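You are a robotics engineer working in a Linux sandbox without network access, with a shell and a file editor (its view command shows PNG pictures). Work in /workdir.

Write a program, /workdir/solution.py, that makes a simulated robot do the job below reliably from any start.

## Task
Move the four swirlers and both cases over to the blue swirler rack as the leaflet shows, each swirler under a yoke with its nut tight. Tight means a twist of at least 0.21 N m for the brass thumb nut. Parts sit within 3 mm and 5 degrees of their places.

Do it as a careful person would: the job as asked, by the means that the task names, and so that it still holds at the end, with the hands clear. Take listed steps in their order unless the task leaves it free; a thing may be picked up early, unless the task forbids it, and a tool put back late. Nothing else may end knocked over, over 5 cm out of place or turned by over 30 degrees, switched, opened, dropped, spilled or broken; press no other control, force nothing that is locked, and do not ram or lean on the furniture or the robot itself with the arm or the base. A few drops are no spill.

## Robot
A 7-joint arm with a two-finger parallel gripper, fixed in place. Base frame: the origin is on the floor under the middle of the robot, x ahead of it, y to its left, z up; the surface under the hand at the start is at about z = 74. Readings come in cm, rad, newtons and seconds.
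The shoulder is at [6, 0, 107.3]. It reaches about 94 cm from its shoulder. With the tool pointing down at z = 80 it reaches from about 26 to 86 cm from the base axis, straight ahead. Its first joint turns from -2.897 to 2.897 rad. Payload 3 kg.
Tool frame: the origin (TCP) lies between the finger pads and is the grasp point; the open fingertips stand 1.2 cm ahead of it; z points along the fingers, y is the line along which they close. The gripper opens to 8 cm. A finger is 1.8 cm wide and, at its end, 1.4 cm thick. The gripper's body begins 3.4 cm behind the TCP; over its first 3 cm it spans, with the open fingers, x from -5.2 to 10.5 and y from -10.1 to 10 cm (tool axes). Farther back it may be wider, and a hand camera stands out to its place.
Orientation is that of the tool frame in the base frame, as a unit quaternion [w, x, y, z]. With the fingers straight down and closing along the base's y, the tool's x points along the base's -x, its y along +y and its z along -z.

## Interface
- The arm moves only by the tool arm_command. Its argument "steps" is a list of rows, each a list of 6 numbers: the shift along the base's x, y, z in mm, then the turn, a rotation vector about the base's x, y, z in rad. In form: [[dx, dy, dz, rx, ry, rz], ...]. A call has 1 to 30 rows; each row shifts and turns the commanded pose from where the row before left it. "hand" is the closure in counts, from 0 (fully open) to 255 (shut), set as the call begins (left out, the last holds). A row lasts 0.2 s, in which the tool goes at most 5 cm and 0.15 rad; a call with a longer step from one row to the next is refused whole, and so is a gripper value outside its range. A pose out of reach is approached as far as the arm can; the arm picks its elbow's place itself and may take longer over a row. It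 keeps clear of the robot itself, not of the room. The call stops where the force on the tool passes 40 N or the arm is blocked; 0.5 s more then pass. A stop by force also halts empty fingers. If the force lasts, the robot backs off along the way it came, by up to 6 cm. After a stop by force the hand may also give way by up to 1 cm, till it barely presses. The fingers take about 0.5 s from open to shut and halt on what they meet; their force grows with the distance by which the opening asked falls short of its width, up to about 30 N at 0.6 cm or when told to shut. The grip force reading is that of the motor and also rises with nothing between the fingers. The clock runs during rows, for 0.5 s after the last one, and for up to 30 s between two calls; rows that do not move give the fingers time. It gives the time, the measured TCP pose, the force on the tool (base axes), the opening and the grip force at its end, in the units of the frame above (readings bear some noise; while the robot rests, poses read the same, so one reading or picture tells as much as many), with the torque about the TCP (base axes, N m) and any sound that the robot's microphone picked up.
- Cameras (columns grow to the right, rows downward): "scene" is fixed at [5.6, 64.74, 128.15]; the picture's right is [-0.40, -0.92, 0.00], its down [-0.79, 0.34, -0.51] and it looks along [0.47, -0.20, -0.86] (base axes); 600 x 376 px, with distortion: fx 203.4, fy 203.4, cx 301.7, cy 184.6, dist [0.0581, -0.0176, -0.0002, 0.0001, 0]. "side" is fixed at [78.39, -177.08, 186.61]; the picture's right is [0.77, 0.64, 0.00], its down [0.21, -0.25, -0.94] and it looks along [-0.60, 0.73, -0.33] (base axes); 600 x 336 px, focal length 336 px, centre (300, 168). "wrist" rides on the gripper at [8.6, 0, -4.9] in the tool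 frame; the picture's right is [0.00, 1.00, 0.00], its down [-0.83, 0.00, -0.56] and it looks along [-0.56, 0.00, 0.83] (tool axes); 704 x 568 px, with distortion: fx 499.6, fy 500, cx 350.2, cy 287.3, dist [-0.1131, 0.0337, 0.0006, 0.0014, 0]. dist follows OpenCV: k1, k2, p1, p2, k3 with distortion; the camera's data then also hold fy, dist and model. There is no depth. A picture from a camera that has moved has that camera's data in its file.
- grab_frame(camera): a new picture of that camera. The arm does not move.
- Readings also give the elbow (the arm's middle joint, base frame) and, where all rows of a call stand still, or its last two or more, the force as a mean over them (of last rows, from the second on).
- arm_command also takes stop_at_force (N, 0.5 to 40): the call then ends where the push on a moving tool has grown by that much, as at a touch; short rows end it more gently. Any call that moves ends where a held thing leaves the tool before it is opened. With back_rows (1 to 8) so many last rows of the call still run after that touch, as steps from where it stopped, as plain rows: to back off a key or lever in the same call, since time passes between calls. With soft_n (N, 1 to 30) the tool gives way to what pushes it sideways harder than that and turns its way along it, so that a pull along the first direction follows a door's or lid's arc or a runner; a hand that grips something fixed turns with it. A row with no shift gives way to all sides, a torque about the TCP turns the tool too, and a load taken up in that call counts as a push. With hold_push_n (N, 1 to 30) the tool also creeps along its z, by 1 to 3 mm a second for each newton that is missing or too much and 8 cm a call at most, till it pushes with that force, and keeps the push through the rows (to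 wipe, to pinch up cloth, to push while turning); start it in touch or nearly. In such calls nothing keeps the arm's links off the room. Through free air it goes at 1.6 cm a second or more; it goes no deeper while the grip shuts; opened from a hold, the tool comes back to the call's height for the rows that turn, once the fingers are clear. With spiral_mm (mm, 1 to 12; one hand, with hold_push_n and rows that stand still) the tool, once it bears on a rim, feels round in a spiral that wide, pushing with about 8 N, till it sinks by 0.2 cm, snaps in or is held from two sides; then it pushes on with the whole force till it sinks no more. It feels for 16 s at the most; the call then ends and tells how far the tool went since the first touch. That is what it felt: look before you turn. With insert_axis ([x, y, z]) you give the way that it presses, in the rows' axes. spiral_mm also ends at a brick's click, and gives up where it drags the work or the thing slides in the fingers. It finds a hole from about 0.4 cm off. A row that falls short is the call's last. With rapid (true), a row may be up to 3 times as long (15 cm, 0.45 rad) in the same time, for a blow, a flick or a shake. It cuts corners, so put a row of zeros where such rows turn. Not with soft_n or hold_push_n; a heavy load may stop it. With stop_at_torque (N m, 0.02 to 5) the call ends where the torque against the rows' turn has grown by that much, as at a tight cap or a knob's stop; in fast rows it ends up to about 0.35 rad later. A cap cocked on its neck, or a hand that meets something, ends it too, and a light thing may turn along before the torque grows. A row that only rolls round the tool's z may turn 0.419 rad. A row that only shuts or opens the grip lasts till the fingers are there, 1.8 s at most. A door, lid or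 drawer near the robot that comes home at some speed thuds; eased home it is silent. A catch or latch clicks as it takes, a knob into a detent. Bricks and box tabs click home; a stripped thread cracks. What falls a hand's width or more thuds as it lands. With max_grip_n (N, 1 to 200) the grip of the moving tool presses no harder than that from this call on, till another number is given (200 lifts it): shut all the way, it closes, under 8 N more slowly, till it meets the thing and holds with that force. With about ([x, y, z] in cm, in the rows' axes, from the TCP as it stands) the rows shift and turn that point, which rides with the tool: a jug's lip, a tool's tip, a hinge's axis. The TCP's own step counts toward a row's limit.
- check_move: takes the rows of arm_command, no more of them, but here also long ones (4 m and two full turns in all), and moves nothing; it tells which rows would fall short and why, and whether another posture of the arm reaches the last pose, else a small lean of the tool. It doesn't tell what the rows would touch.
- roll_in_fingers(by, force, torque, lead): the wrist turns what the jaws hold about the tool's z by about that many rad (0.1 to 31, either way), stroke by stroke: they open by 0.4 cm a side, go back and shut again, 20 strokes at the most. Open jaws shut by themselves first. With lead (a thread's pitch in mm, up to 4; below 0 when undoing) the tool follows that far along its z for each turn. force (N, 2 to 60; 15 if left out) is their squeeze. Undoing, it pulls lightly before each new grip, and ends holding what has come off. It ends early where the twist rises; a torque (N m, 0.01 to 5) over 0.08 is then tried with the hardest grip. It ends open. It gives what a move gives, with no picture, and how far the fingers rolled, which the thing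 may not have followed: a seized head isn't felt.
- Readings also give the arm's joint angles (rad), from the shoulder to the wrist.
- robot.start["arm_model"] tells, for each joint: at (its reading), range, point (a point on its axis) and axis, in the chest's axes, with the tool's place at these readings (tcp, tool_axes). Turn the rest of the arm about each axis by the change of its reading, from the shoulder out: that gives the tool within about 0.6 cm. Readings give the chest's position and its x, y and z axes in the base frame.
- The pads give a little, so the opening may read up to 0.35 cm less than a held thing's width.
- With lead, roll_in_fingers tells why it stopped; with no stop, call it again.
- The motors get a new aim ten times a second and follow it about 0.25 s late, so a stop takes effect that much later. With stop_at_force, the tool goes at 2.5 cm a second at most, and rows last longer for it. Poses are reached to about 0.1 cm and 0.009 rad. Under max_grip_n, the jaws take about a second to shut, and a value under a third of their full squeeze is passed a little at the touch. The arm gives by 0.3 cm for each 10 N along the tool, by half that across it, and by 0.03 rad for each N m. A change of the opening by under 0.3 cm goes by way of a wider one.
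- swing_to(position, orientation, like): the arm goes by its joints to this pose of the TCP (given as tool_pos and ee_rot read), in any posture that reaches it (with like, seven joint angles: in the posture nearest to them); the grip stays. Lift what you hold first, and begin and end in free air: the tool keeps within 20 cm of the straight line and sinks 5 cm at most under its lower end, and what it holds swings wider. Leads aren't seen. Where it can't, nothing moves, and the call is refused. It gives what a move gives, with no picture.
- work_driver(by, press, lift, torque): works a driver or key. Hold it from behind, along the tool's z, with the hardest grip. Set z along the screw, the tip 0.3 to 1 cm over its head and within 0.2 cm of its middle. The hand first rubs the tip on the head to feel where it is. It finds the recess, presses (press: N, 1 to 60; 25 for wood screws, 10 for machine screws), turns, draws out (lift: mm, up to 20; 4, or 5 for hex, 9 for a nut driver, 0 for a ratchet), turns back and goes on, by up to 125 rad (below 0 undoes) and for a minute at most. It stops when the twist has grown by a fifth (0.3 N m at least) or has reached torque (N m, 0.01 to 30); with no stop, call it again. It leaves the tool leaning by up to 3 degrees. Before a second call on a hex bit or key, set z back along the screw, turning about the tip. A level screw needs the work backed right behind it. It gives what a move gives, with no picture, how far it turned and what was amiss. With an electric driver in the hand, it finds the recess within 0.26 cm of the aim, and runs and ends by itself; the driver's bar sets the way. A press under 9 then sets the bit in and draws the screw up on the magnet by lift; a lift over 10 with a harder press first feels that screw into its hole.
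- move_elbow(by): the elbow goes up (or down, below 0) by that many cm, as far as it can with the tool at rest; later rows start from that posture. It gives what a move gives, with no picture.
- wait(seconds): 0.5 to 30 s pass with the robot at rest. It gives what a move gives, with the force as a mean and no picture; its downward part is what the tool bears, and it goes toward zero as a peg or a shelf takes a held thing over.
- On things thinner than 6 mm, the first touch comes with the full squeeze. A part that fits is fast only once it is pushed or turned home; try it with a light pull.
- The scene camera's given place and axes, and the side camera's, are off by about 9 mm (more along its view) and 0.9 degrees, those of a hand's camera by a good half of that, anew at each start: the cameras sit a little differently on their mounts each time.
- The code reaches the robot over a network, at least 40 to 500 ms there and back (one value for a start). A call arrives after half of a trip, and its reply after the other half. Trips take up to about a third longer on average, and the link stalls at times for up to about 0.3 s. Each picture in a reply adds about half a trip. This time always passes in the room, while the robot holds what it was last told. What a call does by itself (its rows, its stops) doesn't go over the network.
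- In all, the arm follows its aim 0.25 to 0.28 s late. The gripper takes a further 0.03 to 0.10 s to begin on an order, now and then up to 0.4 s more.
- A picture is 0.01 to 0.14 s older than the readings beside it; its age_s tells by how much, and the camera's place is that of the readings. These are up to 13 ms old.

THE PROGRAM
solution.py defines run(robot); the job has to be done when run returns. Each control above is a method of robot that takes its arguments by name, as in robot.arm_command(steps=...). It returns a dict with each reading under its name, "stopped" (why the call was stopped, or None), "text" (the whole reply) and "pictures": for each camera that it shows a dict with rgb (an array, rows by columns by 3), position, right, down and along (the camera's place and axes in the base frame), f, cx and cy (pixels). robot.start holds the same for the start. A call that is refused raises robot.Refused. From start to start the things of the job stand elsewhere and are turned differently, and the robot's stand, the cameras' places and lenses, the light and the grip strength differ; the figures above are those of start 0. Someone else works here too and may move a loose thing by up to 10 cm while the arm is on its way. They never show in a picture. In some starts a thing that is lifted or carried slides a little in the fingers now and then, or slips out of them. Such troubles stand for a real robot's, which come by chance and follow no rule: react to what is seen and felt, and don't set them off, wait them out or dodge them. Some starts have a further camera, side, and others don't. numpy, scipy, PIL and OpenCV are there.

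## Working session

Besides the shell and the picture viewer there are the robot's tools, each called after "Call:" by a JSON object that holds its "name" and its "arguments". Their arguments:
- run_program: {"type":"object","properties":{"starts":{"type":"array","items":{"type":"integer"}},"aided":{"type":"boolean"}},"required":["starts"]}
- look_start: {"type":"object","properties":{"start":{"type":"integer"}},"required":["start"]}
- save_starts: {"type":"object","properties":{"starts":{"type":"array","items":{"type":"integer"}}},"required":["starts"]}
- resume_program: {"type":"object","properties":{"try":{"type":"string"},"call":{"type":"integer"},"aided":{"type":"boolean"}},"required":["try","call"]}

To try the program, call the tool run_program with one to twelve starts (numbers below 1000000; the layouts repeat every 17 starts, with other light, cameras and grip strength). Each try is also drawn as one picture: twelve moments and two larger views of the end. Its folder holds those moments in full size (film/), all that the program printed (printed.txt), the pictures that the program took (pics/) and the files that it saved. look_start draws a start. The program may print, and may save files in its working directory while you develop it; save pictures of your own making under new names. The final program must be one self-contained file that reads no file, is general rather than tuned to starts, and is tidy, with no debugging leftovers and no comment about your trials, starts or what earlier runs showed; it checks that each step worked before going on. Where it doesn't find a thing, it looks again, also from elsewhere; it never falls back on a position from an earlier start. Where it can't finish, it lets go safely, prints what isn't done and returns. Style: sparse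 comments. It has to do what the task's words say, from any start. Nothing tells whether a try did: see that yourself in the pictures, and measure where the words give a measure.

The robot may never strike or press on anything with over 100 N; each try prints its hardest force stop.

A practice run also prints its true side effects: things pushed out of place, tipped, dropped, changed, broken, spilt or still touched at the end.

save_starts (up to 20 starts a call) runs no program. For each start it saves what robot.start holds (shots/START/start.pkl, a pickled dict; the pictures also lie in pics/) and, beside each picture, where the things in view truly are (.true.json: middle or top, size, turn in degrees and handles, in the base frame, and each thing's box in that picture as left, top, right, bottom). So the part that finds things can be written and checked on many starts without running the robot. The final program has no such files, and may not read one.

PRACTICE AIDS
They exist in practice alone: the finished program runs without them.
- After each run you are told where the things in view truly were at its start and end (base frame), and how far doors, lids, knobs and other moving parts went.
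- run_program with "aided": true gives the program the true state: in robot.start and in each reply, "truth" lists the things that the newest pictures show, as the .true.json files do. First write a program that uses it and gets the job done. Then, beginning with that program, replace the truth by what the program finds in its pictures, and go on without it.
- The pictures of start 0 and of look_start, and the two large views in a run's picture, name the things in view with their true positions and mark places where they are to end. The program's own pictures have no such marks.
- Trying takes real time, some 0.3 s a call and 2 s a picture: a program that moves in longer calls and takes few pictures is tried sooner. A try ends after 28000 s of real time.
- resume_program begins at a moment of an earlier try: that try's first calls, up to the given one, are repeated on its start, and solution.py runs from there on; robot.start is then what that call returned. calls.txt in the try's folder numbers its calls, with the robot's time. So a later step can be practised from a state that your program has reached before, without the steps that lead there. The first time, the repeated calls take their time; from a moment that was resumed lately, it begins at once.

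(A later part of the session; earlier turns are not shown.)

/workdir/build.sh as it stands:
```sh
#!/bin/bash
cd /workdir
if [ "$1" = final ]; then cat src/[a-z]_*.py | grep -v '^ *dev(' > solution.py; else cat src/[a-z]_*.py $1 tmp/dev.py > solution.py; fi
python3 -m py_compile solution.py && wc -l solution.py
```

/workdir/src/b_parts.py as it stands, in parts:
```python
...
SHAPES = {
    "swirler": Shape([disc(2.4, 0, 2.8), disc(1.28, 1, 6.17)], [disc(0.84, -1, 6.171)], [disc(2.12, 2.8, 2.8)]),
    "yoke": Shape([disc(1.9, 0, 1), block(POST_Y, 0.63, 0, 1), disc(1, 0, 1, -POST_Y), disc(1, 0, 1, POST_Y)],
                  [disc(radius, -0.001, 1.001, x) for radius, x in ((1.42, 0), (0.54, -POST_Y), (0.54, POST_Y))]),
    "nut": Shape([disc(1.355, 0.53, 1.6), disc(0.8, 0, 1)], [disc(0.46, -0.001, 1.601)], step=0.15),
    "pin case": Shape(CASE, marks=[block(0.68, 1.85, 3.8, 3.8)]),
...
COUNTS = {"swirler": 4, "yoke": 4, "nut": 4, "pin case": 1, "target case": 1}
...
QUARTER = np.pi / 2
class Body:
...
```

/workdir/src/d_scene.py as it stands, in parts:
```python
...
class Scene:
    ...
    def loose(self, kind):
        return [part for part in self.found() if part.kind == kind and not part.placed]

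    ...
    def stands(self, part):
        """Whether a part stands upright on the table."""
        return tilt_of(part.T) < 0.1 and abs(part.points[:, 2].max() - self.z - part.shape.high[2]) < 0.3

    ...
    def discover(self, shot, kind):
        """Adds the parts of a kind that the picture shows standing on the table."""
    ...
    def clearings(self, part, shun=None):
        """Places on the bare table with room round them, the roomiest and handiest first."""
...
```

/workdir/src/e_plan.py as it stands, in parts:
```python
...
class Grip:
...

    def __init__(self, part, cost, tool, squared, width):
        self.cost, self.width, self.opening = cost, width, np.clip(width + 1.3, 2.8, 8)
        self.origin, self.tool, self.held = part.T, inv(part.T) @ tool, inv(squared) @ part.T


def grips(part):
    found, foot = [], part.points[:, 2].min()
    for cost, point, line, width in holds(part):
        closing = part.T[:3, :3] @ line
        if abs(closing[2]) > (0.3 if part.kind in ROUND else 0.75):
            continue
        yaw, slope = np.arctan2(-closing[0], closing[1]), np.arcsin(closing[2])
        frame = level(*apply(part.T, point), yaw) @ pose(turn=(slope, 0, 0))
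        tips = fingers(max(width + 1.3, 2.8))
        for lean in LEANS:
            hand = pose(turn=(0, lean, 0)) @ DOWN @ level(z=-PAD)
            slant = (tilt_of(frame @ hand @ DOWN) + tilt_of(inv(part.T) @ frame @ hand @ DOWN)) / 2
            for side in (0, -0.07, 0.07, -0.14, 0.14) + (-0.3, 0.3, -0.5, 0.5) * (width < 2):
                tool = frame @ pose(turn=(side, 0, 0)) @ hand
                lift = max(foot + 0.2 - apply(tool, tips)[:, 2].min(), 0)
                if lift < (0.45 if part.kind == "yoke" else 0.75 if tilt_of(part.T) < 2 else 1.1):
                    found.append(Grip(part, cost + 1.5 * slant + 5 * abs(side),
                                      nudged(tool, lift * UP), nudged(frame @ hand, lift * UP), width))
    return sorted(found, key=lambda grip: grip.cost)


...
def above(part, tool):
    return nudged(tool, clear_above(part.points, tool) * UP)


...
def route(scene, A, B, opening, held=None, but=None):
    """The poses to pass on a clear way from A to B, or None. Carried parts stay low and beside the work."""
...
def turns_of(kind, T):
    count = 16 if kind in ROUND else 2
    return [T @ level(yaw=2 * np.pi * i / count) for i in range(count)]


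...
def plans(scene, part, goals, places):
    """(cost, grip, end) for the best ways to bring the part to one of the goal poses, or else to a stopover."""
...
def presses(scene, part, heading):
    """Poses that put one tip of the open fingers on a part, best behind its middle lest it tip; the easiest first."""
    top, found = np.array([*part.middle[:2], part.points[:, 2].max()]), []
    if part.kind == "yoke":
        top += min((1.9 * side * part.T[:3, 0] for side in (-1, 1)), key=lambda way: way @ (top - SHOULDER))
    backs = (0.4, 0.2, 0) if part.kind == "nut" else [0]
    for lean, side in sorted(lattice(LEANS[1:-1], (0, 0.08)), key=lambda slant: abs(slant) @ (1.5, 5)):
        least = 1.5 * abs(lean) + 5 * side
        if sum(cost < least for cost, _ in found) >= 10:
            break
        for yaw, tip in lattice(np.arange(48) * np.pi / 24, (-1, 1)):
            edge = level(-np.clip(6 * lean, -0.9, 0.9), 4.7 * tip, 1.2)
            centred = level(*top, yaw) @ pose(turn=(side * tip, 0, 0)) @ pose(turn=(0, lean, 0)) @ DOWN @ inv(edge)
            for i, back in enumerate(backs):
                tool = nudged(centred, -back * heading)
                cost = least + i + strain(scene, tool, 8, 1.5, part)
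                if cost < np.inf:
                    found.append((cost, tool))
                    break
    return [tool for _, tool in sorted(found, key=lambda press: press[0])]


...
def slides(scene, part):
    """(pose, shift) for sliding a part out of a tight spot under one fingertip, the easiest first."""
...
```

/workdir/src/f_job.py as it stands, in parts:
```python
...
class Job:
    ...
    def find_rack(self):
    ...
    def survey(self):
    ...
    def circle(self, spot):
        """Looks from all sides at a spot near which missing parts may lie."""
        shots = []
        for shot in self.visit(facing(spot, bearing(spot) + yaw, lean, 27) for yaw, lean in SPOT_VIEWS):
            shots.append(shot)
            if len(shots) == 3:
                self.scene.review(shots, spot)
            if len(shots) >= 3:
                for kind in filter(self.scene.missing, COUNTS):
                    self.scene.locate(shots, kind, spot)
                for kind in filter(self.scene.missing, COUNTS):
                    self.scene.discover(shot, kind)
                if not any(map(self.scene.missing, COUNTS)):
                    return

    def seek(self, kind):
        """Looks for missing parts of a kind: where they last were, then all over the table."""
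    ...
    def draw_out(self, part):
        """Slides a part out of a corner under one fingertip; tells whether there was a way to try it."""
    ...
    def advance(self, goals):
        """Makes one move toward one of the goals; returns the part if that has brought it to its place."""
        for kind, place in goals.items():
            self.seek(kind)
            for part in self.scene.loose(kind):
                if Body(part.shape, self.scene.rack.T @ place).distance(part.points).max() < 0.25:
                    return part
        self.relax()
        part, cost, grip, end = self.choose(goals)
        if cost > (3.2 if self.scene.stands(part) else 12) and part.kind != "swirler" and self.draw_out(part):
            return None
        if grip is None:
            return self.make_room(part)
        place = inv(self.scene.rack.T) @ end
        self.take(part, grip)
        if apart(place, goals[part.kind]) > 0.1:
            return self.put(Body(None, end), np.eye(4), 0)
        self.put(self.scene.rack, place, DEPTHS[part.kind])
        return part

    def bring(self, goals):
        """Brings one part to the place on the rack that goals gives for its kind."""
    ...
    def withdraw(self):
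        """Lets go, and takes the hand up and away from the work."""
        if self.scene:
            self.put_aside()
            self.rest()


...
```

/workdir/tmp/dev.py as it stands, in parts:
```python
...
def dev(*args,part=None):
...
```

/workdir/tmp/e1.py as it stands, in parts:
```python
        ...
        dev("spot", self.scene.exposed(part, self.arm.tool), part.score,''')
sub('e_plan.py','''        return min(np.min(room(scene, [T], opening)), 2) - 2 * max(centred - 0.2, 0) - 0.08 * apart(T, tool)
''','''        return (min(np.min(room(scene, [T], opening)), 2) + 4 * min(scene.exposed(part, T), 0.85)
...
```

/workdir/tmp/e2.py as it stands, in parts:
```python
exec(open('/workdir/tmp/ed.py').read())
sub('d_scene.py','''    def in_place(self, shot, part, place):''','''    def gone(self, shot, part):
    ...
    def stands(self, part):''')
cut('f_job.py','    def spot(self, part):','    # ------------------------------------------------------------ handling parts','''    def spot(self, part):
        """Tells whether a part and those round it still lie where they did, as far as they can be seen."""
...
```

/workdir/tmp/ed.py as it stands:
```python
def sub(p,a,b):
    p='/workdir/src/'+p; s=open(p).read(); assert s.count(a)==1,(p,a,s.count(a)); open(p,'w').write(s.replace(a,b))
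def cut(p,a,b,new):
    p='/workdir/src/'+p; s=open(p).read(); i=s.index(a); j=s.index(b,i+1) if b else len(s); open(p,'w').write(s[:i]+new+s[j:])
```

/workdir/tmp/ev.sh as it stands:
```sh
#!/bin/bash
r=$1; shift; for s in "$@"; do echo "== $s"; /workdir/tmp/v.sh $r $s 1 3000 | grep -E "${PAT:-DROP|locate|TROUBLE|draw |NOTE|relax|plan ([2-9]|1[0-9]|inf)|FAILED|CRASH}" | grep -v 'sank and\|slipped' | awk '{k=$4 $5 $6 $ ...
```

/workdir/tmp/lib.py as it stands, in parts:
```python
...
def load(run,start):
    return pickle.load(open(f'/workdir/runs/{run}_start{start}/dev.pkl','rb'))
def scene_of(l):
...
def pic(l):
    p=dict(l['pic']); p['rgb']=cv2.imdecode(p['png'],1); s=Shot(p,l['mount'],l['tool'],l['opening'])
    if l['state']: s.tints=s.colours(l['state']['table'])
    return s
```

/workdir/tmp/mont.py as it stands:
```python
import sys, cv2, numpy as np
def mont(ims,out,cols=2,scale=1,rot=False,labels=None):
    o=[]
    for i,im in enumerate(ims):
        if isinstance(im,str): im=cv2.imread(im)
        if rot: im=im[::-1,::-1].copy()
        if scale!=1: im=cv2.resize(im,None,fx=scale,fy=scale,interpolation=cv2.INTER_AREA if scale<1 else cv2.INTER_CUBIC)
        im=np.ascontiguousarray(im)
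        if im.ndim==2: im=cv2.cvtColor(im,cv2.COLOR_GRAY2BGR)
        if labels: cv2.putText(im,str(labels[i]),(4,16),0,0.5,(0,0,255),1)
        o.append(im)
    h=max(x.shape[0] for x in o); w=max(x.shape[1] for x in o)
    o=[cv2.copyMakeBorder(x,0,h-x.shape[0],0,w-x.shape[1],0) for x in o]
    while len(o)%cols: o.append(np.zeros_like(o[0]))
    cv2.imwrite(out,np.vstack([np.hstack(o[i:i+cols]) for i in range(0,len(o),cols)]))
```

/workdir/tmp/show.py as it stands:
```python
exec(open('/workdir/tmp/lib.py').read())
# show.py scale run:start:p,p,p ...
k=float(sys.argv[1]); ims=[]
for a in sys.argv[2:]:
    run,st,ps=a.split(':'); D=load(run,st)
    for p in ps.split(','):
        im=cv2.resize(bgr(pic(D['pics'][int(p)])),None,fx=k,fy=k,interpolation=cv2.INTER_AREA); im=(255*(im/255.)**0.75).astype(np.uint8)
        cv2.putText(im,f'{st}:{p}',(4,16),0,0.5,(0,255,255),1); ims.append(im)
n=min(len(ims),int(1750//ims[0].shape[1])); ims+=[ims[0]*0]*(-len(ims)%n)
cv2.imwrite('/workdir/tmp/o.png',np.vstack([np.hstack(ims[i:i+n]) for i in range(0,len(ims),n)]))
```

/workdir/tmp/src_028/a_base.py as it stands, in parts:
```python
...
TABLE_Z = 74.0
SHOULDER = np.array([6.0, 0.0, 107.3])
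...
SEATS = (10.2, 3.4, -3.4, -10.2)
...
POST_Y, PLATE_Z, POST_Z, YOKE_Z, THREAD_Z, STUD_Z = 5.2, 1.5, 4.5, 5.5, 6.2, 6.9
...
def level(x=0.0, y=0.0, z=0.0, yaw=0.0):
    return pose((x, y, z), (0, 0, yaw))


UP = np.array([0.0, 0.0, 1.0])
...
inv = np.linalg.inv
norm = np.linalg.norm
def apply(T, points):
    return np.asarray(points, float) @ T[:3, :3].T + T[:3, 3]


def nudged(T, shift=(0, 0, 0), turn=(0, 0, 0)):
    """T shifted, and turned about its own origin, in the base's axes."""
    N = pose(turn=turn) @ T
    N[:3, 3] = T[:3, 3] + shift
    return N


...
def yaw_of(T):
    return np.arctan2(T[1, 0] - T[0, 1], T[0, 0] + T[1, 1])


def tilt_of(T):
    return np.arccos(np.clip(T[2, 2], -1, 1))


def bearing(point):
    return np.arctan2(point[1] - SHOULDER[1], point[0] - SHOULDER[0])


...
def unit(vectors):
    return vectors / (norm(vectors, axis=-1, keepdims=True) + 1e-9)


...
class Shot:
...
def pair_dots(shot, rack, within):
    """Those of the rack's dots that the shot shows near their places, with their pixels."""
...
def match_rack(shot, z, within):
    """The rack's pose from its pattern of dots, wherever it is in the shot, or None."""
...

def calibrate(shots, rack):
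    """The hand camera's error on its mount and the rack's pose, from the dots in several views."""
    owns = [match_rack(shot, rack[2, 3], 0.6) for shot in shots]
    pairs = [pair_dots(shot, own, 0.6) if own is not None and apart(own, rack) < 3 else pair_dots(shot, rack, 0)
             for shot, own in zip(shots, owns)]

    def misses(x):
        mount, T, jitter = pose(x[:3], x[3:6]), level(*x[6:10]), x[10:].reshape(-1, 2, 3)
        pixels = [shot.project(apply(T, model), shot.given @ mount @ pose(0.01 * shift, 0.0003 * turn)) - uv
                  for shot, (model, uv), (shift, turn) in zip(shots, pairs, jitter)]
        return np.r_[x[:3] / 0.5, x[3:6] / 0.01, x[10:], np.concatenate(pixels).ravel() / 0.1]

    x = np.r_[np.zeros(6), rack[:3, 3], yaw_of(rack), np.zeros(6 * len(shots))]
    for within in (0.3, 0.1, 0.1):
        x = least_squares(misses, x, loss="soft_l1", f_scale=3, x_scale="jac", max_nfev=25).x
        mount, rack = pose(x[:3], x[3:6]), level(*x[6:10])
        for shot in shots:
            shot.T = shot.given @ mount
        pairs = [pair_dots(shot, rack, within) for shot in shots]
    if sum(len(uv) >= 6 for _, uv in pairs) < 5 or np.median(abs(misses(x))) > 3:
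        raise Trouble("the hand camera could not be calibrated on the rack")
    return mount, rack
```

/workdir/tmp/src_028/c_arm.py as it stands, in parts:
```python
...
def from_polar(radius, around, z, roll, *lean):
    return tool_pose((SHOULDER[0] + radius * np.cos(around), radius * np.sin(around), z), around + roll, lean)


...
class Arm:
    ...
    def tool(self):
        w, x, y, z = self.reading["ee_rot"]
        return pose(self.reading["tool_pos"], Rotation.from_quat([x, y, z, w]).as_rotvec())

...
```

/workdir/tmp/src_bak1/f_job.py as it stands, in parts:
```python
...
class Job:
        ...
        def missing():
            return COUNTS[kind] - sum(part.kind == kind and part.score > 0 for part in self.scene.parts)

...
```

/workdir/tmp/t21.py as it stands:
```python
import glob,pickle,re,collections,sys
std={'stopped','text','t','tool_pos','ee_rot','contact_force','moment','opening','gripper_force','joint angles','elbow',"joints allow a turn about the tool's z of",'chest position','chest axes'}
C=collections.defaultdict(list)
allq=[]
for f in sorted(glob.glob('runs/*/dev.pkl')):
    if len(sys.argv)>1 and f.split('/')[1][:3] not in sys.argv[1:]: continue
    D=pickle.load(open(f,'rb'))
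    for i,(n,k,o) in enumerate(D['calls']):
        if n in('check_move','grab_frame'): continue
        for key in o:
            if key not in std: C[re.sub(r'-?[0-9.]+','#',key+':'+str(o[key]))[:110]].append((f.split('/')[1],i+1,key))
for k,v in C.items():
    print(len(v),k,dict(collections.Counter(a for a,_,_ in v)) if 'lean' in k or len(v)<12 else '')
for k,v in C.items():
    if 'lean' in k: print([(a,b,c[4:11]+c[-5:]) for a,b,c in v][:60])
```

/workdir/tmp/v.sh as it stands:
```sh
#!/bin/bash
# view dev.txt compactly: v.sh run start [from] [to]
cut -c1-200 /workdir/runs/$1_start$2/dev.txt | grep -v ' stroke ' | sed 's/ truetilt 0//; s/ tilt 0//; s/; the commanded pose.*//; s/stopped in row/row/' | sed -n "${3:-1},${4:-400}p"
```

View /workdir/tmp/o.png

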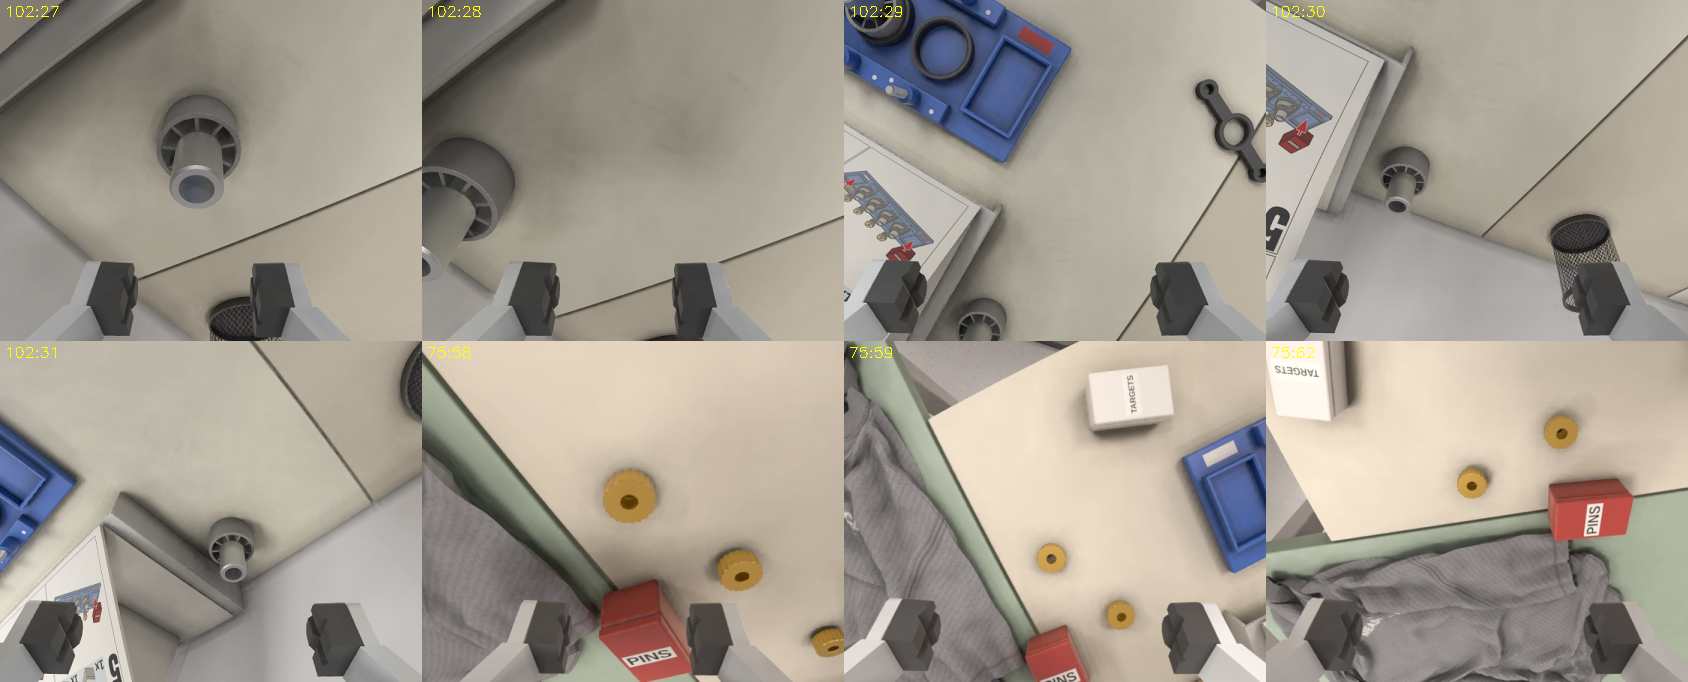

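```bash
cd /workdir && grep -h drawn runs/0[23][0-9]_*/dev.txt | awk '{print $5,$6,$7}' | tr -d '[]' | awk '{printf "%.2f(%.1f) ", sqrt($1*$1+$2*$2)/$3,$3}'; echo; cat > tmp/e3.py <<'E'
exec(open('/workdir/tmp/ed.py').read())
sub('e_plan.py','''    def __init__(self, part, cost, tool, squared, width):
        self.cost, self.width, self.opening = cost, width, np.clip(width + 1.3, 2.8, 8)
        self.origin, self.tool, self.held = part.T, inv(part.T) @ tool, inv(squared) @ part.T
''','''    def __init__(self, part, cost, tool, squared, width):
        self.cost, self.width, self.opening = cost, width, np.clip(width + 1.3, 2.8, 8)
        self.origin, self.tool, self.held = part.T, inv(part.T) @ tool, inv(squared) @ part.T

    def offset(self, by):
        """The same grip from off the part's middle: one finger draws the part in as it closes."""
        grip = copy.copy(self)
        grip.cost, grip.opening, grip.tool = self.cost + 2 + abs(by), self.opening + 2 * abs(by), self.tool @ level(y=by)
        return grip
''')
sub('e_plan.py','''    return sorted(found, key=lambda grip: grip.cost)
''','''    if part.kind == "swirler" and tilt_of(part.T) < 0.1:
        found += [grip.offset(by) for grip in found if abs(grip.tool[2, 1]) < 0.1 for by in (-1.95, 1.95)]
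    return sorted(found, key=lambda grip: grip.cost)
''')
E
cat > tmp/t34.py <<'E'
exec(open('/workdir/tmp/lib.py').read())
import multiprocessing as mp
run,st,kind,sg=sys.argv[1],sys.argv[2],sys.argv[3],int(sys.argv[4])
D=load(run,st); sc=scene_of(D['pics'][12]); sc.parts=[]
r={'swirler':2.6,'nut':1.6}.get(kind,3.8)
xs=22.3+r+np.array([0,1.5,3,4.5,6.5]); ys=29.8-r-np.array([0,2,4,6,9,12,15,18])
goal={'swirler':level(-10.2,0,PLATE_Z),'nut':level(-10.2,POST_Y,THREAD_Z)}.get(kind,level(17.2,0,PLATE_Z,QUARTER))
home=from_polar(45,bearing(sc.rack.T[:3,3]),sc.z+18,0,0,0)
def one(xy):
    p=Body(SHAPES[kind],sc.rack.T@level(sg*xy[0],xy[1]),kind,1); sc.parts=[p]
    for c,g,e in plans(sc,p,turns_of(kind,sc.rack.T@goal),sc.clearings(p))[:8]:
        if route(sc,home,above(p,p.T@g.tool),g.opening): return f"{c:4.1f}{'o' if g.opening>g.width+2 else ' '}"
    for t,s in slides(sc,p):
        if route(sc,home,nudged(t,UP),8): return 'slid '
    return ' --  '
with mp.Pool(2) as P: R=P.map(one,[(x,y) for y in ys for x in xs],1)
print(st,kind,'shoulder',apply(inv(sc.rack.T),SHOULDER)); print('      ',*[f'{x:4.1f} ' for x in xs])
for i,y in enumerate(ys): print(f'{y:5.1f} ',*R[i*len(xs):(i+1)*len(xs)])
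E
export OMP_NUM_THREADS=1 OPENBLAS_NUM_THREADS=1; python3 tmp/e3.py; time python3 tmp/t34.py 030 102 swirler -1; python3 tmp/t34.py 030 103 swirler -1
```

```text
0.13(5.4) 0.29(6.7) 0.20(5.5) 0.29(5.8) 0.78(5.7) 0.79(4.1) 1.08(5.2) 0.99(5.4) 0.65(6.5) 0.89(6.3) 0.48(4.8) 0.22(6.1) 0.55(4.2) 0.18(5.1) 0.52(3.8) 0.36(5.9) 0.24(5.5) 0.11(5.0) 0.49(4.7) 0.04(6.3) 0.25(4.8) 0.40(4.3) 0.30(3.7) 0.47(4.1) 0.36(5.1) 0.41(3.5) 0.62(3.6) 0.24(5.5) 0.16(5.0) 0.24(3.6) 0.40(5.0) 0.30(4.6) 0.30(3.8) 0.06(4.7) 0.30(4.9) 0.54(5.2) 0.62(5.2) 0.31(5.5) 
102 swirler shoulder [  8.978 -50.525  33.291]
       24.9  26.4  27.9  29.4  31.4 
 27.2   --   slid   7.7o  3.9   2.4 
 25.2  slid  slid  slid   2.5   1.3 
 23.2  slid  slid   3.5   2.5   0.7 
 21.2  slid   2.9   2.4   0.6   0.5 
 18.2   1.4   0.6   0.3   0.4   0.2 
 15.2   1.2   0.6   0.2   0.1   0.0 
 12.2   0.4   0.2   0.1   0.1   0.0 
  9.2   0.1   0.1   0.1   0.1   0.0 
103 swirler shoulder [  9.777 -48.725  33.264]
       24.9  26.4  27.9  29.4  31.4 
 27.2  slid  slid  slid   3.3   2.1 
 25.2  slid  slid   4.8   2.1   1.1 
 23.2  slid  slid   3.3   2.0   0.7 
 21.2   4.3   2.6   1.6   0.2   0.4 
 18.2   1.3   0.6   0.3   0.2   0.2 
 15.2   1.1   0.6   0.2   0.1   0.0 
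 12.2   0.4   0.2   0.1   0.1   0.0 
  9.2   0.1   0.1   0.1   0.1   0.0 
real	1m21.087s
user	2m39.408s
sys	0m0.383s
```

```bash
cd /workdir && cat > tmp/e4.py <<'E'
exec(open('/workdir/tmp/ed.py').read())
cut('e_plan.py','\n    def offset(self, by):','\n\ndef grips','')
cut('e_plan.py','    if part.kind == "swirler" and tilt_of(part.T) < 0.1:\n        found +=','    return sorted(found, key=lambda grip','')
sub('e_plan.py','''backs = (0.4, 0.2, 0) if part.kind == "nut" else [0]''','''backs = {"nut": (0.4, 0.2, 0), "swirler": [1.0]}.get(part.kind, [0])''')
sub('f_job.py','''        if cost > (3.2 if self.scene.stands(part) else 12) and part.kind != "swirler" and self.draw_out(part):
''','''        if cost > (3.2 if self.scene.stands(part) and part.kind != "swirler" else 12) and self.draw_out(part):
''')
sub('f_job.py','''                for kind in filter(self.scene.missing, COUNTS):
                    self.scene.discover(shot, kind)
                if not any''','''                for seen, kind in itertools.product(shots if len(shots) == 3 else [shot], COUNTS):
                    if self.scene.missing(kind):
                        self.scene.discover(seen, kind)
                if not any''')
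E
export OMP_NUM_THREADS=1 OPENBLAS_NUM_THREADS=1; python3 tmp/e4.py; diff src/e_plan.py tmp/src_028/e_plan.py; ./build.sh; python3 tmp/t34.py 030 102 swirler -1; python3 tmp/t34.py 030 109 swirler -1;  python3 tmp/t34.py 030 109 nut 1; python3 tmp/t34.py 030 109 'pin case' 1
```

```text
242,243c242
<         return (min(np.min(room(scene, [T], opening)), 2) + 4 * min(scene.exposed(part, T), 0.85)
<                 - 2 * max(centred - 0.2, 0) - 0.08 * apart(T, tool))
---
>         return min(np.min(room(scene, [T], opening)), 2) - 2 * max(centred - 0.2, 0) - 0.08 * apart(T, tool)
313c312
<     backs = {"nut": (0.4, 0.2, 0), "swirler": [1.0]}.get(part.kind, [0])
---
>     backs = (0.4, 0.2, 0) if part.kind == "nut" else [0]
1859 solution.py
102 swirler shoulder [  8.978 -50.525  33.291]
       24.9  26.4  27.9  29.4  31.4 
 27.2   --    --   slid   3.9   2.4 
 25.2   --   slid  slid   2.5   1.3 
 23.2  slid  slid   3.5   2.5   0.7 
 21.2  slid   2.9   2.4   0.6   0.5 
 18.2   1.4   0.6   0.3   0.4   0.2 
 15.2   1.2   0.6   0.2   0.1   0.0 
 12.2   0.4   0.2   0.1   0.1   0.0 
  9.2   0.1   0.1   0.1   0.1   0.0 
109 swirler shoulder [  4.086 -65.624  33.232]
       24.9  26.4  27.9  29.4  31.4 
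 27.2   --    --    --    --    --  
 25.2   --    --    --    --    --  
 23.2   --    --    --    --    --  
 21.2   --    --    --    --    --  
 18.2   --    --    --    --    --  
 15.2  slid   2.1   2.3   2.1   2.5 
 12.2  slid   0.7   0.8   0.9   1.1 
  9.2   0.5   0.4   0.4   0.5   0.5 
109 nut shoulder [  4.086 -65.624  33.232]
       23.9  25.4  26.9  28.4  30.4 
 28.2   --    --    --    --    --  
 26.2   --    --    --    --    --  
 24.2   --    --    --    --    --  
 22.2   --    --    --    --    --  
 19.2   --    --    --    --   slid 
 16.2   --   slid  slid  slid  slid 
 13.2  slid   1.8   1.1   0.8   1.0 
 10.2   1.3   0.5   0.4   0.4   0.4 
109 pin case shoulder [  4.086 -65.624  33.232]
       26.1  27.6  29.1  30.6  32.6 
 26.0   --    --    --    --    --  
 24.0   --    --    --    --    --  
 22.0   --    --    --    --    --  
 20.0   --    --   slid  slid  slid 
 17.0  slid  slid  slid  slid   2.5 
 14.0  slid  slid  slid   5.4   1.7 
 11.0   1.2   0.8   1.0   1.1   1.2 
  8.0   0.1   0.1   0.1   0.2   0.4 
```

Call:
{"name": "run_program", "arguments": {"starts": [102], "aided": true}}

```text
start 102: the program ran to its end; ended at 1310 s after 770 calls; force stops 0; side effects: none; picture: runs/031_start102/film.png
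truly, at the start (base frame, cm): small swirler middle [15.0, 66.4, 77.1], turned -44.0 degrees; neck yoke middle [2.0, 63.6, 74.5], turned 23.0 degrees; small swirler middle [-2.4, 55.1, 77.1], turned -164.0 degrees; neck yoke middle [24.7, 32.9, 74.5], turned 45.0 degrees; small swirler middle [24.3, 74.1, 77.1], turned 8.0 degrees; neck yoke middle [33.2, 24.0, 74.5], turned 143.0 degrees; small swirler middle [8.7, 53.0, 77.1], turned 69.0 degrees; neck yoke middle [39.5, 18.0, 74.5], turned 120.0 degrees; pin case middle [56.4, 11.8, 75.9], turned -146.0 degrees; target case middle [62.3, 27.6, 75.9], turned -54.0 degrees; brass thumb nut middle [74.0, 40.1, 74.8], turned 40.0 degrees; brass thumb nut middle [47.2, 15.6, 74.8], turned -101.0 degrees; brass thumb nut middle [55.2, 22.1, 74.8], turned -78.0 degrees; brass thumb nut middle [45.5, 9.7, 74.8], turned 103.0 degrees; blue swirler rack middle [35.4, 42.1, 77.4], turned -45.0 degrees; leaflet middle [49.4, 56.2, 91.3], turned -45.0 degrees
truly, at the end (base frame, cm): small swirler middle [33.0, 44.6, 78.6], turned -67.0 degrees; neck yoke middle [33.0, 44.6, 79.0], turned -45.0 degrees; small swirler middle [37.8, 39.8, 78.6], turned 143.0 degrees; neck yoke middle [28.2, 49.4, 79.0], turned -45.0 degrees; small swirler middle [28.2, 49.4, 78.6], turned -85.0 degrees; neck yoke middle [42.6, 35.0, 79.0], turned 135.0 degrees; small swirler middle [42.6, 35.0, 78.6], turned 24.0 degrees; neck yoke middle [37.8, 39.9, 79.0], turned 135.0 degrees; pin case middle [23.2, 54.4, 77.4], turned -46.0 degrees; target case middle [47.5, 30.1, 77.4], turned -45.0 degrees; brass thumb nut middle [31.9, 53.2, 80.3], turned 13.0 degrees; brass thumb nut middle [41.5, 43.5, 80.3], turned -93.0 degrees; brass thumb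 nut middle [36.7, 48.3, 80.3], turned -70.0 degrees; brass thumb nut middle [46.3, 38.7, 80.3], turned 111.0 degrees; blue swirler rack middle [35.4, 42.3, 77.4], turned -45.0 degrees; leaflet middle [49.4, 56.2, 91.3], turned -45.0 degrees
All parts are in their places and the nuts are tight.
```

```bash
cd /workdir; tmp/v.sh 031 102 | grep -A34 'TROUBLE the swirler' | head -42 | cut -c1-150;  PAT='GONE|locate|TROUBLE|draw |NOTE|plan ([3-9]|1[0-9]|inf)|CRASH' N=20 tmp/ev.sh 031 102; python3 tmp/t21.py 031
```

```text
== 102
92s c62 p19 NOTE row 14: the held thing left the tool
102s c71 p22 locate 3 0.8 | swirler [-22.1 -8.4 3.08]
197s c126 p35 NOTE row 22: the held thing left the tool
207s c135 p38 locate 3 0.8 | swirler [-15.4 2.7 4.82] tilt 69 truetilt 69
294s c191 p51 NOTE row 13: the held thing left the tool
309s c203 p54 locate 3 0.8 | yoke [10.4 -14.1 0.50]
921s c557 p87 plan inf None None | nut [28.8 25.7 0.80]
921s c558 p87 draw 1.6 [78.6 0.4 76.7 3.0 -0.0 0.70] [-1.5 -3.7 0.00]
1189s c690 p99 NOTE row 19: the held thing left the tool
1201s c699 p102 locate 3 0.9 | pin case [17.4 -13.7 1.88]
1257s c732 p110 NOTE row 20: the held thing left the tool
1267s c741 p113 locate 3 0.7 | target case [27.3 5.6 1.88]
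49 mean force:[#, #, #] 
15 stopped in row #:the force on the tool changed by as much as was asked; the commanded pose now lies on the row 
5 stopped in row #:the held thing left the tool; the commanded pose is now the measured one {'031_start102': 5}
2 the tool went since the first touch:[#, #, #] {'031_start102': 2}
1 stopped in row #:it sank and bears again, or is held from two sides; the commanded pose is now the measured on {'031_start102': 1}
8 stopped in row #:the torque grew by the amount asked; the commanded pose is now the measured one {'031_start102': 8}
```

```bash
cd /workdir && cat > tmp/x_sw.py <<'E'


def run(robot):
    global ways_out
    job = Job(robot); job.find_rack(); job.survey(); sc = job.scene
    usual = ways_out
    far = max(sc.loose("swirler"), key=lambda p: apply(inv(sc.rack.T), p.middle)[1])
    for x in SEATS[:3]: job.bring({"swirler": level(x, 0, PLATE_Z)})
    for _ in range(4):
        job.seek("swirler"); far = sc.loose("swirler")[0]
        d = (apply(sc.rack.T, (-26.4, 23.2, 0)) - far.middle) * (1 - UP)
        if norm(d) < 0.6: break
        ways_out = lambda scene, part: [unit(d) * min(norm(d), 4)]
        try: dev("PUSH", job.draw_out(far))
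        except Trouble as t: dev("TROUBLE", str(t))
    ways_out = usual
    job.bring({"swirler": level(SEATS[3], 0, PLATE_Z)})
    job.withdraw()
E
./build.sh tmp/x_sw.py
```

```text
1877 solution.py
```

Call:
{"name": "run_program", "arguments": {"starts": [102,103], "aided": true}}

```text
start 102: the program ran to its end; ended at 358 s after 236 calls; force stops 0; side effects: none; picture: runs/032_start102/film.png
truly, at the start (base frame, cm): small swirler middle [15.0, 66.4, 77.1], turned -44.0 degrees; neck yoke middle [2.0, 63.6, 74.5], turned 23.0 degrees; small swirler middle [-2.4, 55.1, 77.1], turned -164.0 degrees; neck yoke middle [24.7, 32.9, 74.5], turned 45.0 degrees; small swirler middle [24.3, 74.1, 77.1], turned 8.0 degrees; neck yoke middle [33.2, 24.0, 74.5], turned 143.0 degrees; small swirler middle [8.7, 53.0, 77.1], turned 69.0 degrees; neck yoke middle [39.5, 18.0, 74.5], turned 120.0 degrees; pin case middle [56.4, 11.8, 75.9], turned -146.0 degrees; target case middle [62.3, 27.6, 75.9], turned -54.0 degrees; brass thumb nut middle [74.0, 40.1, 74.8], turned 40.0 degrees; brass thumb nut middle [47.2, 15.6, 74.8], turned -101.0 degrees; brass thumb nut middle [55.2, 22.1, 74.8], turned -78.0 degrees; brass thumb nut middle [45.5, 9.7, 74.8], turned 103.0 degrees; blue swirler rack middle [35.4, 42.1, 77.4], turned -45.0 degrees; leaflet middle [49.4, 56.2, 91.3], turned -45.0 degrees
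truly, at the end (base frame, cm): small swirler middle [32.9, 44.5, 78.6], turned -66.0 degrees; neck yoke middle [2.0, 63.6, 74.5], turned 23.0 degrees; small swirler middle [42.5, 35.0, 78.6], turned 128.0 degrees; neck yoke middle [24.7, 32.9, 74.5], turned 45.0 degrees; small swirler middle [28.1, 49.3, 78.6], turned 5.0 degrees; neck yoke middle [33.2, 24.0, 74.5], turned 143.0 degrees; small swirler middle [37.8, 39.7, 78.6], turned 53.0 degrees; neck yoke middle [39.5, 18.0, 74.5], turned 120.0 degrees; pin case middle [56.4, 11.8, 75.9], turned -146.0 degrees; target case middle [62.3, 27.6, 75.9], turned -54.0 degrees; brass thumb nut middle [74.0, 40.1, 74.8], turned 40.0 degrees; brass thumb nut middle [47.2, 15.6, 74.8], turned -101.0 degrees; brass thumb nut middle [55.2, 22.1, 74.8], turned -78.0 degrees; brass thumb nut middle [45.5, 9.7, 74.8], turned 103.0 degrees; blue swirler rack middle [35.4, 42.1, 77.4], turned -45.0 degrees; leaflet middle [49.4, 56.2, 91.3], turned -45.0 degrees

start 103: the program ran to its end; ended at 16 s after 14 calls; force stops 0; side effects: none; picture: runs/032_start103/film.png
truly, at the start (base frame, cm): small swirler middle [48.4, 42.7, 77.1], turned 78.0 degrees; neck yoke middle [39.5, 32.1, 74.5], turned 155.0 degrees; small swirler middle [59.8, 36.4, 77.1], turned -132.0 degrees; neck yoke middle [43.1, 16.9, 74.5], turned 9.0 degrees; small swirler middle [71.1, 41.9, 77.1], turned -163.0 degrees; neck yoke middle [43.6, 2.0, 74.5], turned 10.0 degrees; small swirler middle [39.1, 47.0, 77.1], turned -66.0 degrees; neck yoke middle [45.8, -23.8, 74.5], turned -32.0 degrees; pin case middle [69.8, -18.6, 75.9], turned 44.0 degrees; target case middle [67.2, -29.4, 75.9], turned 136.0 degrees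; brass thumb nut middle [35.8, 5.4, 74.8], turned -110.0 degrees; brass thumb nut middle [57.7, -17.0, 74.8], turned 151.0 degrees; brass thumb nut middle [39.8, -9.2, 74.8], turned -82.0 degrees; brass thumb nut middle [36.2, -20.3, 74.8], turned -136.0 degrees; grey t-shirt middle [43.1, -50.7, 75.1], its own corners (two of the hem, then the upper outer ends) [[44.7, -69.5, 74.2], [69.5, -59.1, 74.2], [57.6, -36.7, 74.1], [21.6, -59.1, 74.1]], the middle of its top edge [28.4, -35.8, 74.9], 45% lying open; blue swirler rack middle [54.8, 9.8, 77.4], turned -90.0 degrees
truly, at the end (base frame, cm): small swirler middle [48.4, 42.7, 77.1], turned 78.0 degrees; neck yoke middle [39.5, 32.1, 74.5], turned 155.0 degrees; small swirler middle [59.8, 36.4, 77.1], turned -132.0 degrees; neck yoke middle [43.1, 16.9, 74.5], turned 9.0 degrees; small swirler middle [71.1, 41.9, 77.1], turned -163.0 degrees; neck yoke middle [43.6, 2.0, 74.5], turned 10.0 degrees; small swirler middle [39.1, 47.0, 77.1], turned -66.0 degrees; neck yoke middle [45.8, -23.8, 74.5], turned -32.0 degrees; target case middle [67.2, -29.4, 75.9], turned 136.0 degrees; brass thumb nut middle [35.8, 5.4, 74.8], turned -110.0 degrees; brass thumb nut middle [39.8, -9.2, 74.8], turned -82.0 degrees; brass thumb nut middle [36.2, -20.3, 74.8], turned -136.0 degrees; blue swirler rack middle [54.8, 9.8, 77.4], turned -90.0 degrees; leaflet middle [74.7, 9.8, 91.3], turned -90.0 degrees
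478, in find_rack
    self.mount, rack = calibrate(shots, rack)
                       ~~~~~~~~~^^^^^^^^^^^^^
  File "solution.py", line 328, in calibrate
    raise Trouble("the hand camera could not be calibrated on the rack")
<run_path>.Trouble: the hand camera could not be calibrated on the rack
```

```bash
cd /workdir && for s in 102 103; do echo == $s; tmp/v.sh 032 $s | grep -A60 -m1 ' draw ' | cut -c1-140; done; python3 tmp/t21.py 032
```

```text
== 102
217s c156 p44 draw 0.00 [75.37 1.40 81.39 0.04 -0.00 -0.00] [3.77 1.33 -0.00]
222s c159 p45 spot 1.00 0.88 0.07 | swirler [-30.49 14.76 3.08] err [-0.01 -0.03 0.00]
225s c162 p46 spot 1.00 0.88 0.02 | swirler [-30.48 14.76 3.09] err [0.01 -0.04 0.00]
229s c163 p46 pressed [-0.06 -0.02 0.05] [0.10 -0.50 0.50]
234s c165 p46 drawn [-1.80 -0.80 4.40] None
236s c167 p47 spot 1.00 0.93 0.49 | swirler [-29.18 18.15 3.08] err [0.02 -0.06 0.00]
236s c167 p47 PUSH True
236s c168 p47 draw 0.01 [77.54 1.36 81.39 0.08 -0.00 -0.00] [3.84 1.11 -0.00]
239s c171 p48 spot 1.00 0.89 0.04 | swirler [-29.16 18.11 3.08] err [0.01 -0.10 0.00]
242s c174 p49 spot 1.00 0.92 0.03 | swirler [-29.14 18.13 3.08] err [0.04 -0.10 0.00]
246s c175 p49 pressed [0.03 0.04 0.05] [-0.50 -0.20 0.20]
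251s c177 p49 drawn [-2.00 -1.10 5.80] None
253s c179 p50 spot 1.00 0.00 0.00 | swirler [-27.21 21.64 3.08] err [1.38 0.21 0.00]
253s c179 p50 PUSH True
265s c188 p53 seek swirler 0
265s c189 p53 draw 0.03 [78.32 1.33 81.39 0.24 0.00 -0.00] [3.03 0.77 -0.00]
270s c192 p54 spot 1.00 0.86 0.03 | swirler [-28.02 20.50 3.08] err [0.02 -0.03 0.00]
273s c195 p55 spot 1.00 0.91 0.04 | swirler [-28.01 20.54 3.08] err [0.05 -0.00 0.00]
276s c196 p55 pressed [-0.17 -0.10 0.02] [0.30 0.50 0.90]
281s c198 p55 drawn [-1.90 -0.10 3.90] None
282s c200 p56 spot 1.00 0.87 0.09 | swirler [-26.50 23.27 3.08] err [0.05 -0.05 0.00]
282s c200 p56 PUSH True
282s c200 p56 plan inf None None | swirler [-26.50 23.27 3.08]
282s c201 p56 draw 0.51 [82.20 1.28 81.54 0.03 0.00 -0.20] [-3.70 1.53 0.00]
293s c204 p57 spot 1.00 0.91 0.02 | swirler [-26.50 23.25 3.08] err [0.04 -0.07 0.00]
296s c207 p58 spot 1.00 0.88 0.02 | swirler [-26.50 23.23 3.08] err [0.02 -0.07 0.00]
299s c208 p58 pressed [-0.05 -0.02 0.07] [0.40 0.30 0.40]
304s c210 p58 drawn [1.00 -1.40 5.60] None
306s c212 p59 spot 1.00 0.91 0.12 | swirler [-30.14 21.80 3.08] err [0.04 -0.10 0.00]
306s c213 p59 plan 0.50 [82.18 1.28 79.21 0.03 -0.00 -0.20] 2.60 | swirler [-30.14 21.80 3.08]
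311s c216 p60 spot 1.00 0.93 0.02 | swirler [-30.13 21.80 3.08] err [0.05 -0.11 0.00]
314s c219 p61 spot 1.00 0.85 0.05 | swirler [-30.12 21.75 3.08] err [0.02 -0.16 0.00]
318s c221 p61 closed 2.56 26.80 [0.10 -0.80 0.10]
318s c222 p62 gauge 0.90 0.20 | swirler [-30.19 21.84 3.10] err [0.03 -0.04 0.01]
326s c225 p63 gauge 0.94 0.12 | swirler [-10.20 -0.06 6.41] tilt 1 err [0.03 -0.04 0.03] truetilt 1
329s c227 p63 lowered 0.94 [-0.03 0.05] [0.20 -0.90 -0.10]
348s c228 p63 felt {'spiral_mm': 3} 0.04 [-0.11 -0.26] [7.00 -1.80 3.20]
355s c234 p64 confirm 0.72 0.04 | swirler [-10.22 -0.03 4.58] err [0.04 -0.02 0.00]
== 103
16 mean force:[#, #, #] 
3 stopped in row #:the held thing left the tool; the commanded pose is now the measured one {'032_start102': 3}
8 stopped in row #:the force on the tool changed by as much as was asked; the commanded pose now lies on the row {'032_start102': 8}
1 the tool went since the first touch:[#, #, #] {'032_start102': 1}
```

```bash
cd /workdir && python3 tmp/show.py 0.6 032:103:0,1,2,3,4,5,6 030:103:0 && cat > tmp/t35.py <<'E'
exec(open('/workdir/tmp/lib.py').read())
for r in ('030','032'):
    D=load(r,'103'); S=[pic(l) for l in D['pics'][:7]]
    for s,l in zip(S,D['pics']):
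        T=match_rack(s,TABLE_Z,0.6); print(len(s.dots),None if T is None else (T[:3,3],round(yaw_of(T),3),len(pair_dots(s,T,0.6)[0])),l['pic'].get('age_s'))
E
python3 tmp/t35.py
```

```text
19 (array([55.64 , 10.315, 74.   ]), np.float64(-1.576), 14) 0.032
8 None 0.047
10 (array([55.295, 10.946, 74.   ]), np.float64(-1.575), 8) 0.039
15 (array([55.34 , 10.453, 74.   ]), np.float64(-1.575), 12) 0.031
17 (array([55.584,  9.877, 74.   ]), np.float64(-1.575), 14) 0.047
11 (array([55.475,  9.331, 74.   ]), np.float64(-1.575), 11) 0.03
11 (array([55.891, 17.07 , 74.   ]), np.float64(-1.577), 8) 0.043
18 (array([55.634, 10.339, 74.   ]), np.float64(-1.576), 14) 0.038
8 None 0.043
11 (array([55.281, 10.922, 74.   ]), np.float64(-1.575), 8) 0.026
15 (array([55.337, 10.44 , 74.   ]), np.float64(-1.575), 12) 0.051
17 (array([55.583,  9.87 , 74.   ]), np.float64(-1.575), 14) 0.034
11 (array([55.475,  9.372, 74.   ]), np.float64(-1.575), 11) 0.036
10 None 0.053
```

View /workdir/tmp/o.png

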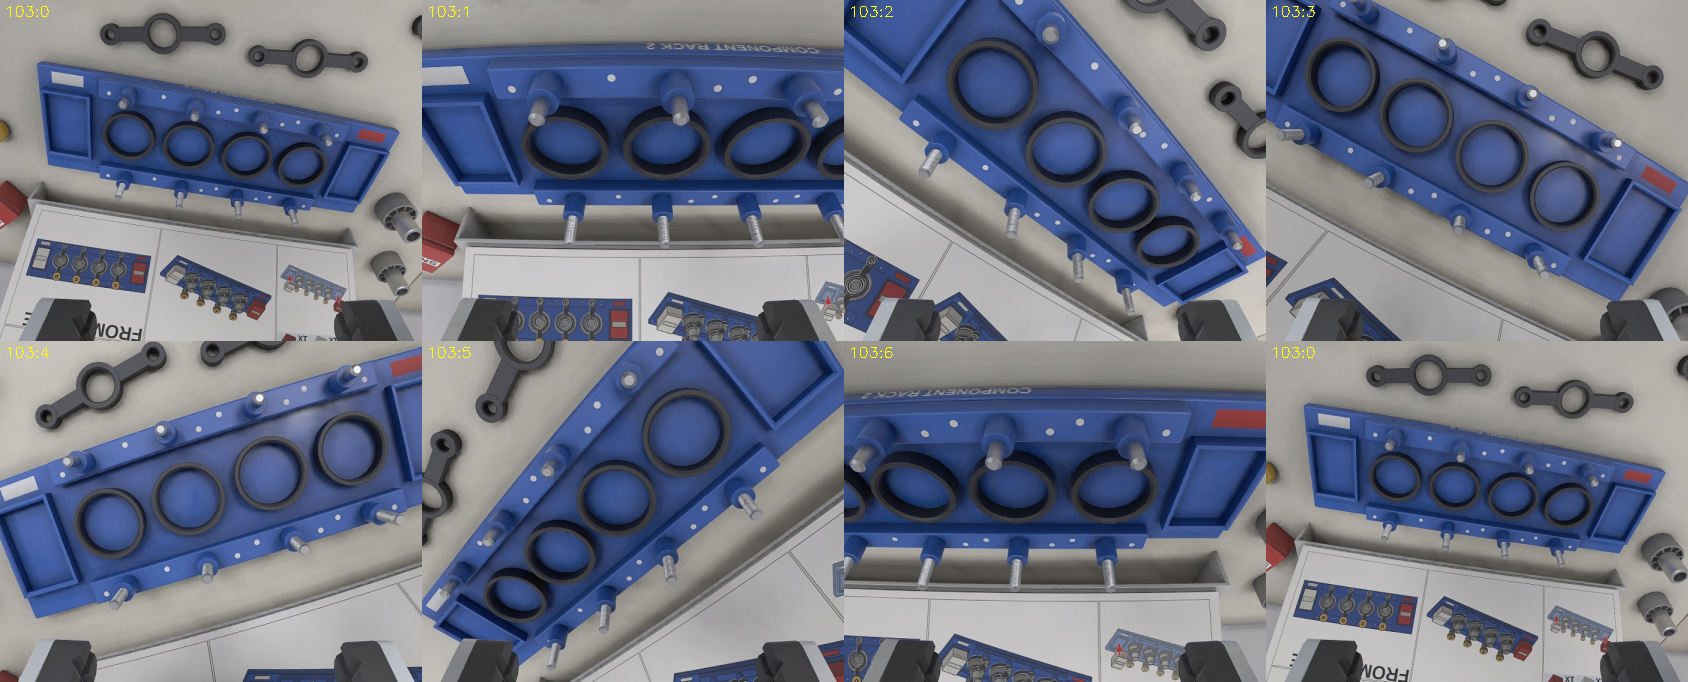

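```bash
cd /workdir && cat > tmp/t35.py <<'E'
exec(open('/workdir/tmp/lib.py').read())
src=open('/workdir/src/a_base.py').read(); src=src[src.index('def calibrate'):].replace("        pairs = [pair_dots(shot, rack, within) for shot in shots]\n","        e=misses(x); pairs = [pair_dots(shot, rack, within) for shot in shots]; print(x[:10],[len(u) for _,u in pairs],np.percentile(abs(e),[50,90,100]),np.abs(x[10:]).reshape(-1,6).max(1))\n")
exec(src)
for r,s in (('030','103'),('032','103'),('030','104'),('030','105')):
    D=load(r,s); S=[pic(l) for l in D['pics'][:7]]
    try: calibrate(S,match_rack(S[0],TABLE_Z,0.6)); print('ok')
    except Trouble as t: print(t)
E
python3 tmp/t35.py
```

```text
[-0.18  -0.654  0.356  0.003 -0.001 -0.003 54.81   9.873 74.153 -1.573] [14, 8, 10, 12, 14, 11, 11] [0.458 1.214 6.302] [2.034 0.    3.009 2.179 3.36  6.302 0.   ]
[-0.207 -0.774  0.448  0.002  0.    -0.005 54.749  9.862 74.035 -1.57 ] [14, 8, 9, 12, 14, 11, 11] [ 0.415  0.921 21.081] [0.99  0.964 1.721 1.156 0.877 1.707 1.739]
[-0.208 -0.773  0.447  0.002  0.    -0.005 54.748  9.861 74.036 -1.57 ] [14, 8, 9, 12, 14, 11, 11] [0.43  0.874 1.684] [0.984 0.997 1.291 1.181 0.966 1.628 1.684]
ok
[-0.005 -0.125  0.379  0.002 -0.002 -0.002 55.352 10.095 74.263 -1.574] [14, 8, 0, 12, 7, 0, 9] [ 0.423  2.083 42.629] [22.958  0.    40.85  21.951 21.952 42.629  0.   ]
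[-0.001 -0.199  0.518  0.002 -0.002 -0.003 55.261 10.053 74.318 -1.573] [12, 7, 0, 1, 0, 0, 9] [ 0.371  1.965 27.151] [ 5.508 11.638  0.    23.947 27.151  0.    12.863]
[ 0.421 -0.476  0.101  0.002 -0.001 -0.004 54.69  10.475 74.493 -1.572] [14, 8, 0, 12, 0, 0, 10] [0.256 0.705 1.221] [0.763 1.221 0.    0.309 0.    0.    1.008]
the hand camera could not be calibrated on the rack
[ 0.263  0.274  1.02   0.002  0.011  0.006 45.936 38.654 74.011 -0.787] [13, 7, 11, 14, 13, 12, 8] [ 0.403  1.142 16.709] [3.13  0.    2.671 2.191 1.146 1.521 1.382]
[ 0.252  0.28   1.007  0.002  0.011  0.005 45.94  38.651 74.027 -0.786] [13, 7, 10, 14, 13, 11, 8] [ 0.43   1.225 20.667] [3.105 1.224 2.752 2.451 1.506 1.005 1.549]
[ 0.252  0.284  1.006  0.002  0.011  0.005 45.939 38.65  74.028 -0.786] [13, 7, 10, 14, 13, 11, 8] [0.373 1.121 3.1  ] [3.1   1.189 2.786 2.454 1.545 1.226 1.451]
ok
[-0.053  0.137 -0.018  0.001  0.     0.005 35.284 49.178 74.043 -0.784] [12, 8, 11, 13, 14, 13, 8] [ 0.386  1.197 18.232] [0.921 0.847 1.54  2.125 2.756 1.427 2.673]
[-0.053  0.137 -0.018  0.001  0.     0.005 35.284 49.178 74.043 -0.784] [12, 8, 11, 13, 14, 12, 8] [ 0.386  1.197 18.232] [0.921 0.847 1.54  2.125 2.756 1.427 2.673]
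[-0.053  0.14  -0.019  0.001  0.     0.005 35.283 49.179 74.044 -0.784] [12, 8, 11, 13, 14, 12, 8] [ 0.359  1.114 16.447] [0.94  0.844 1.569 2.124 2.569 1.414 2.821]
ok
```

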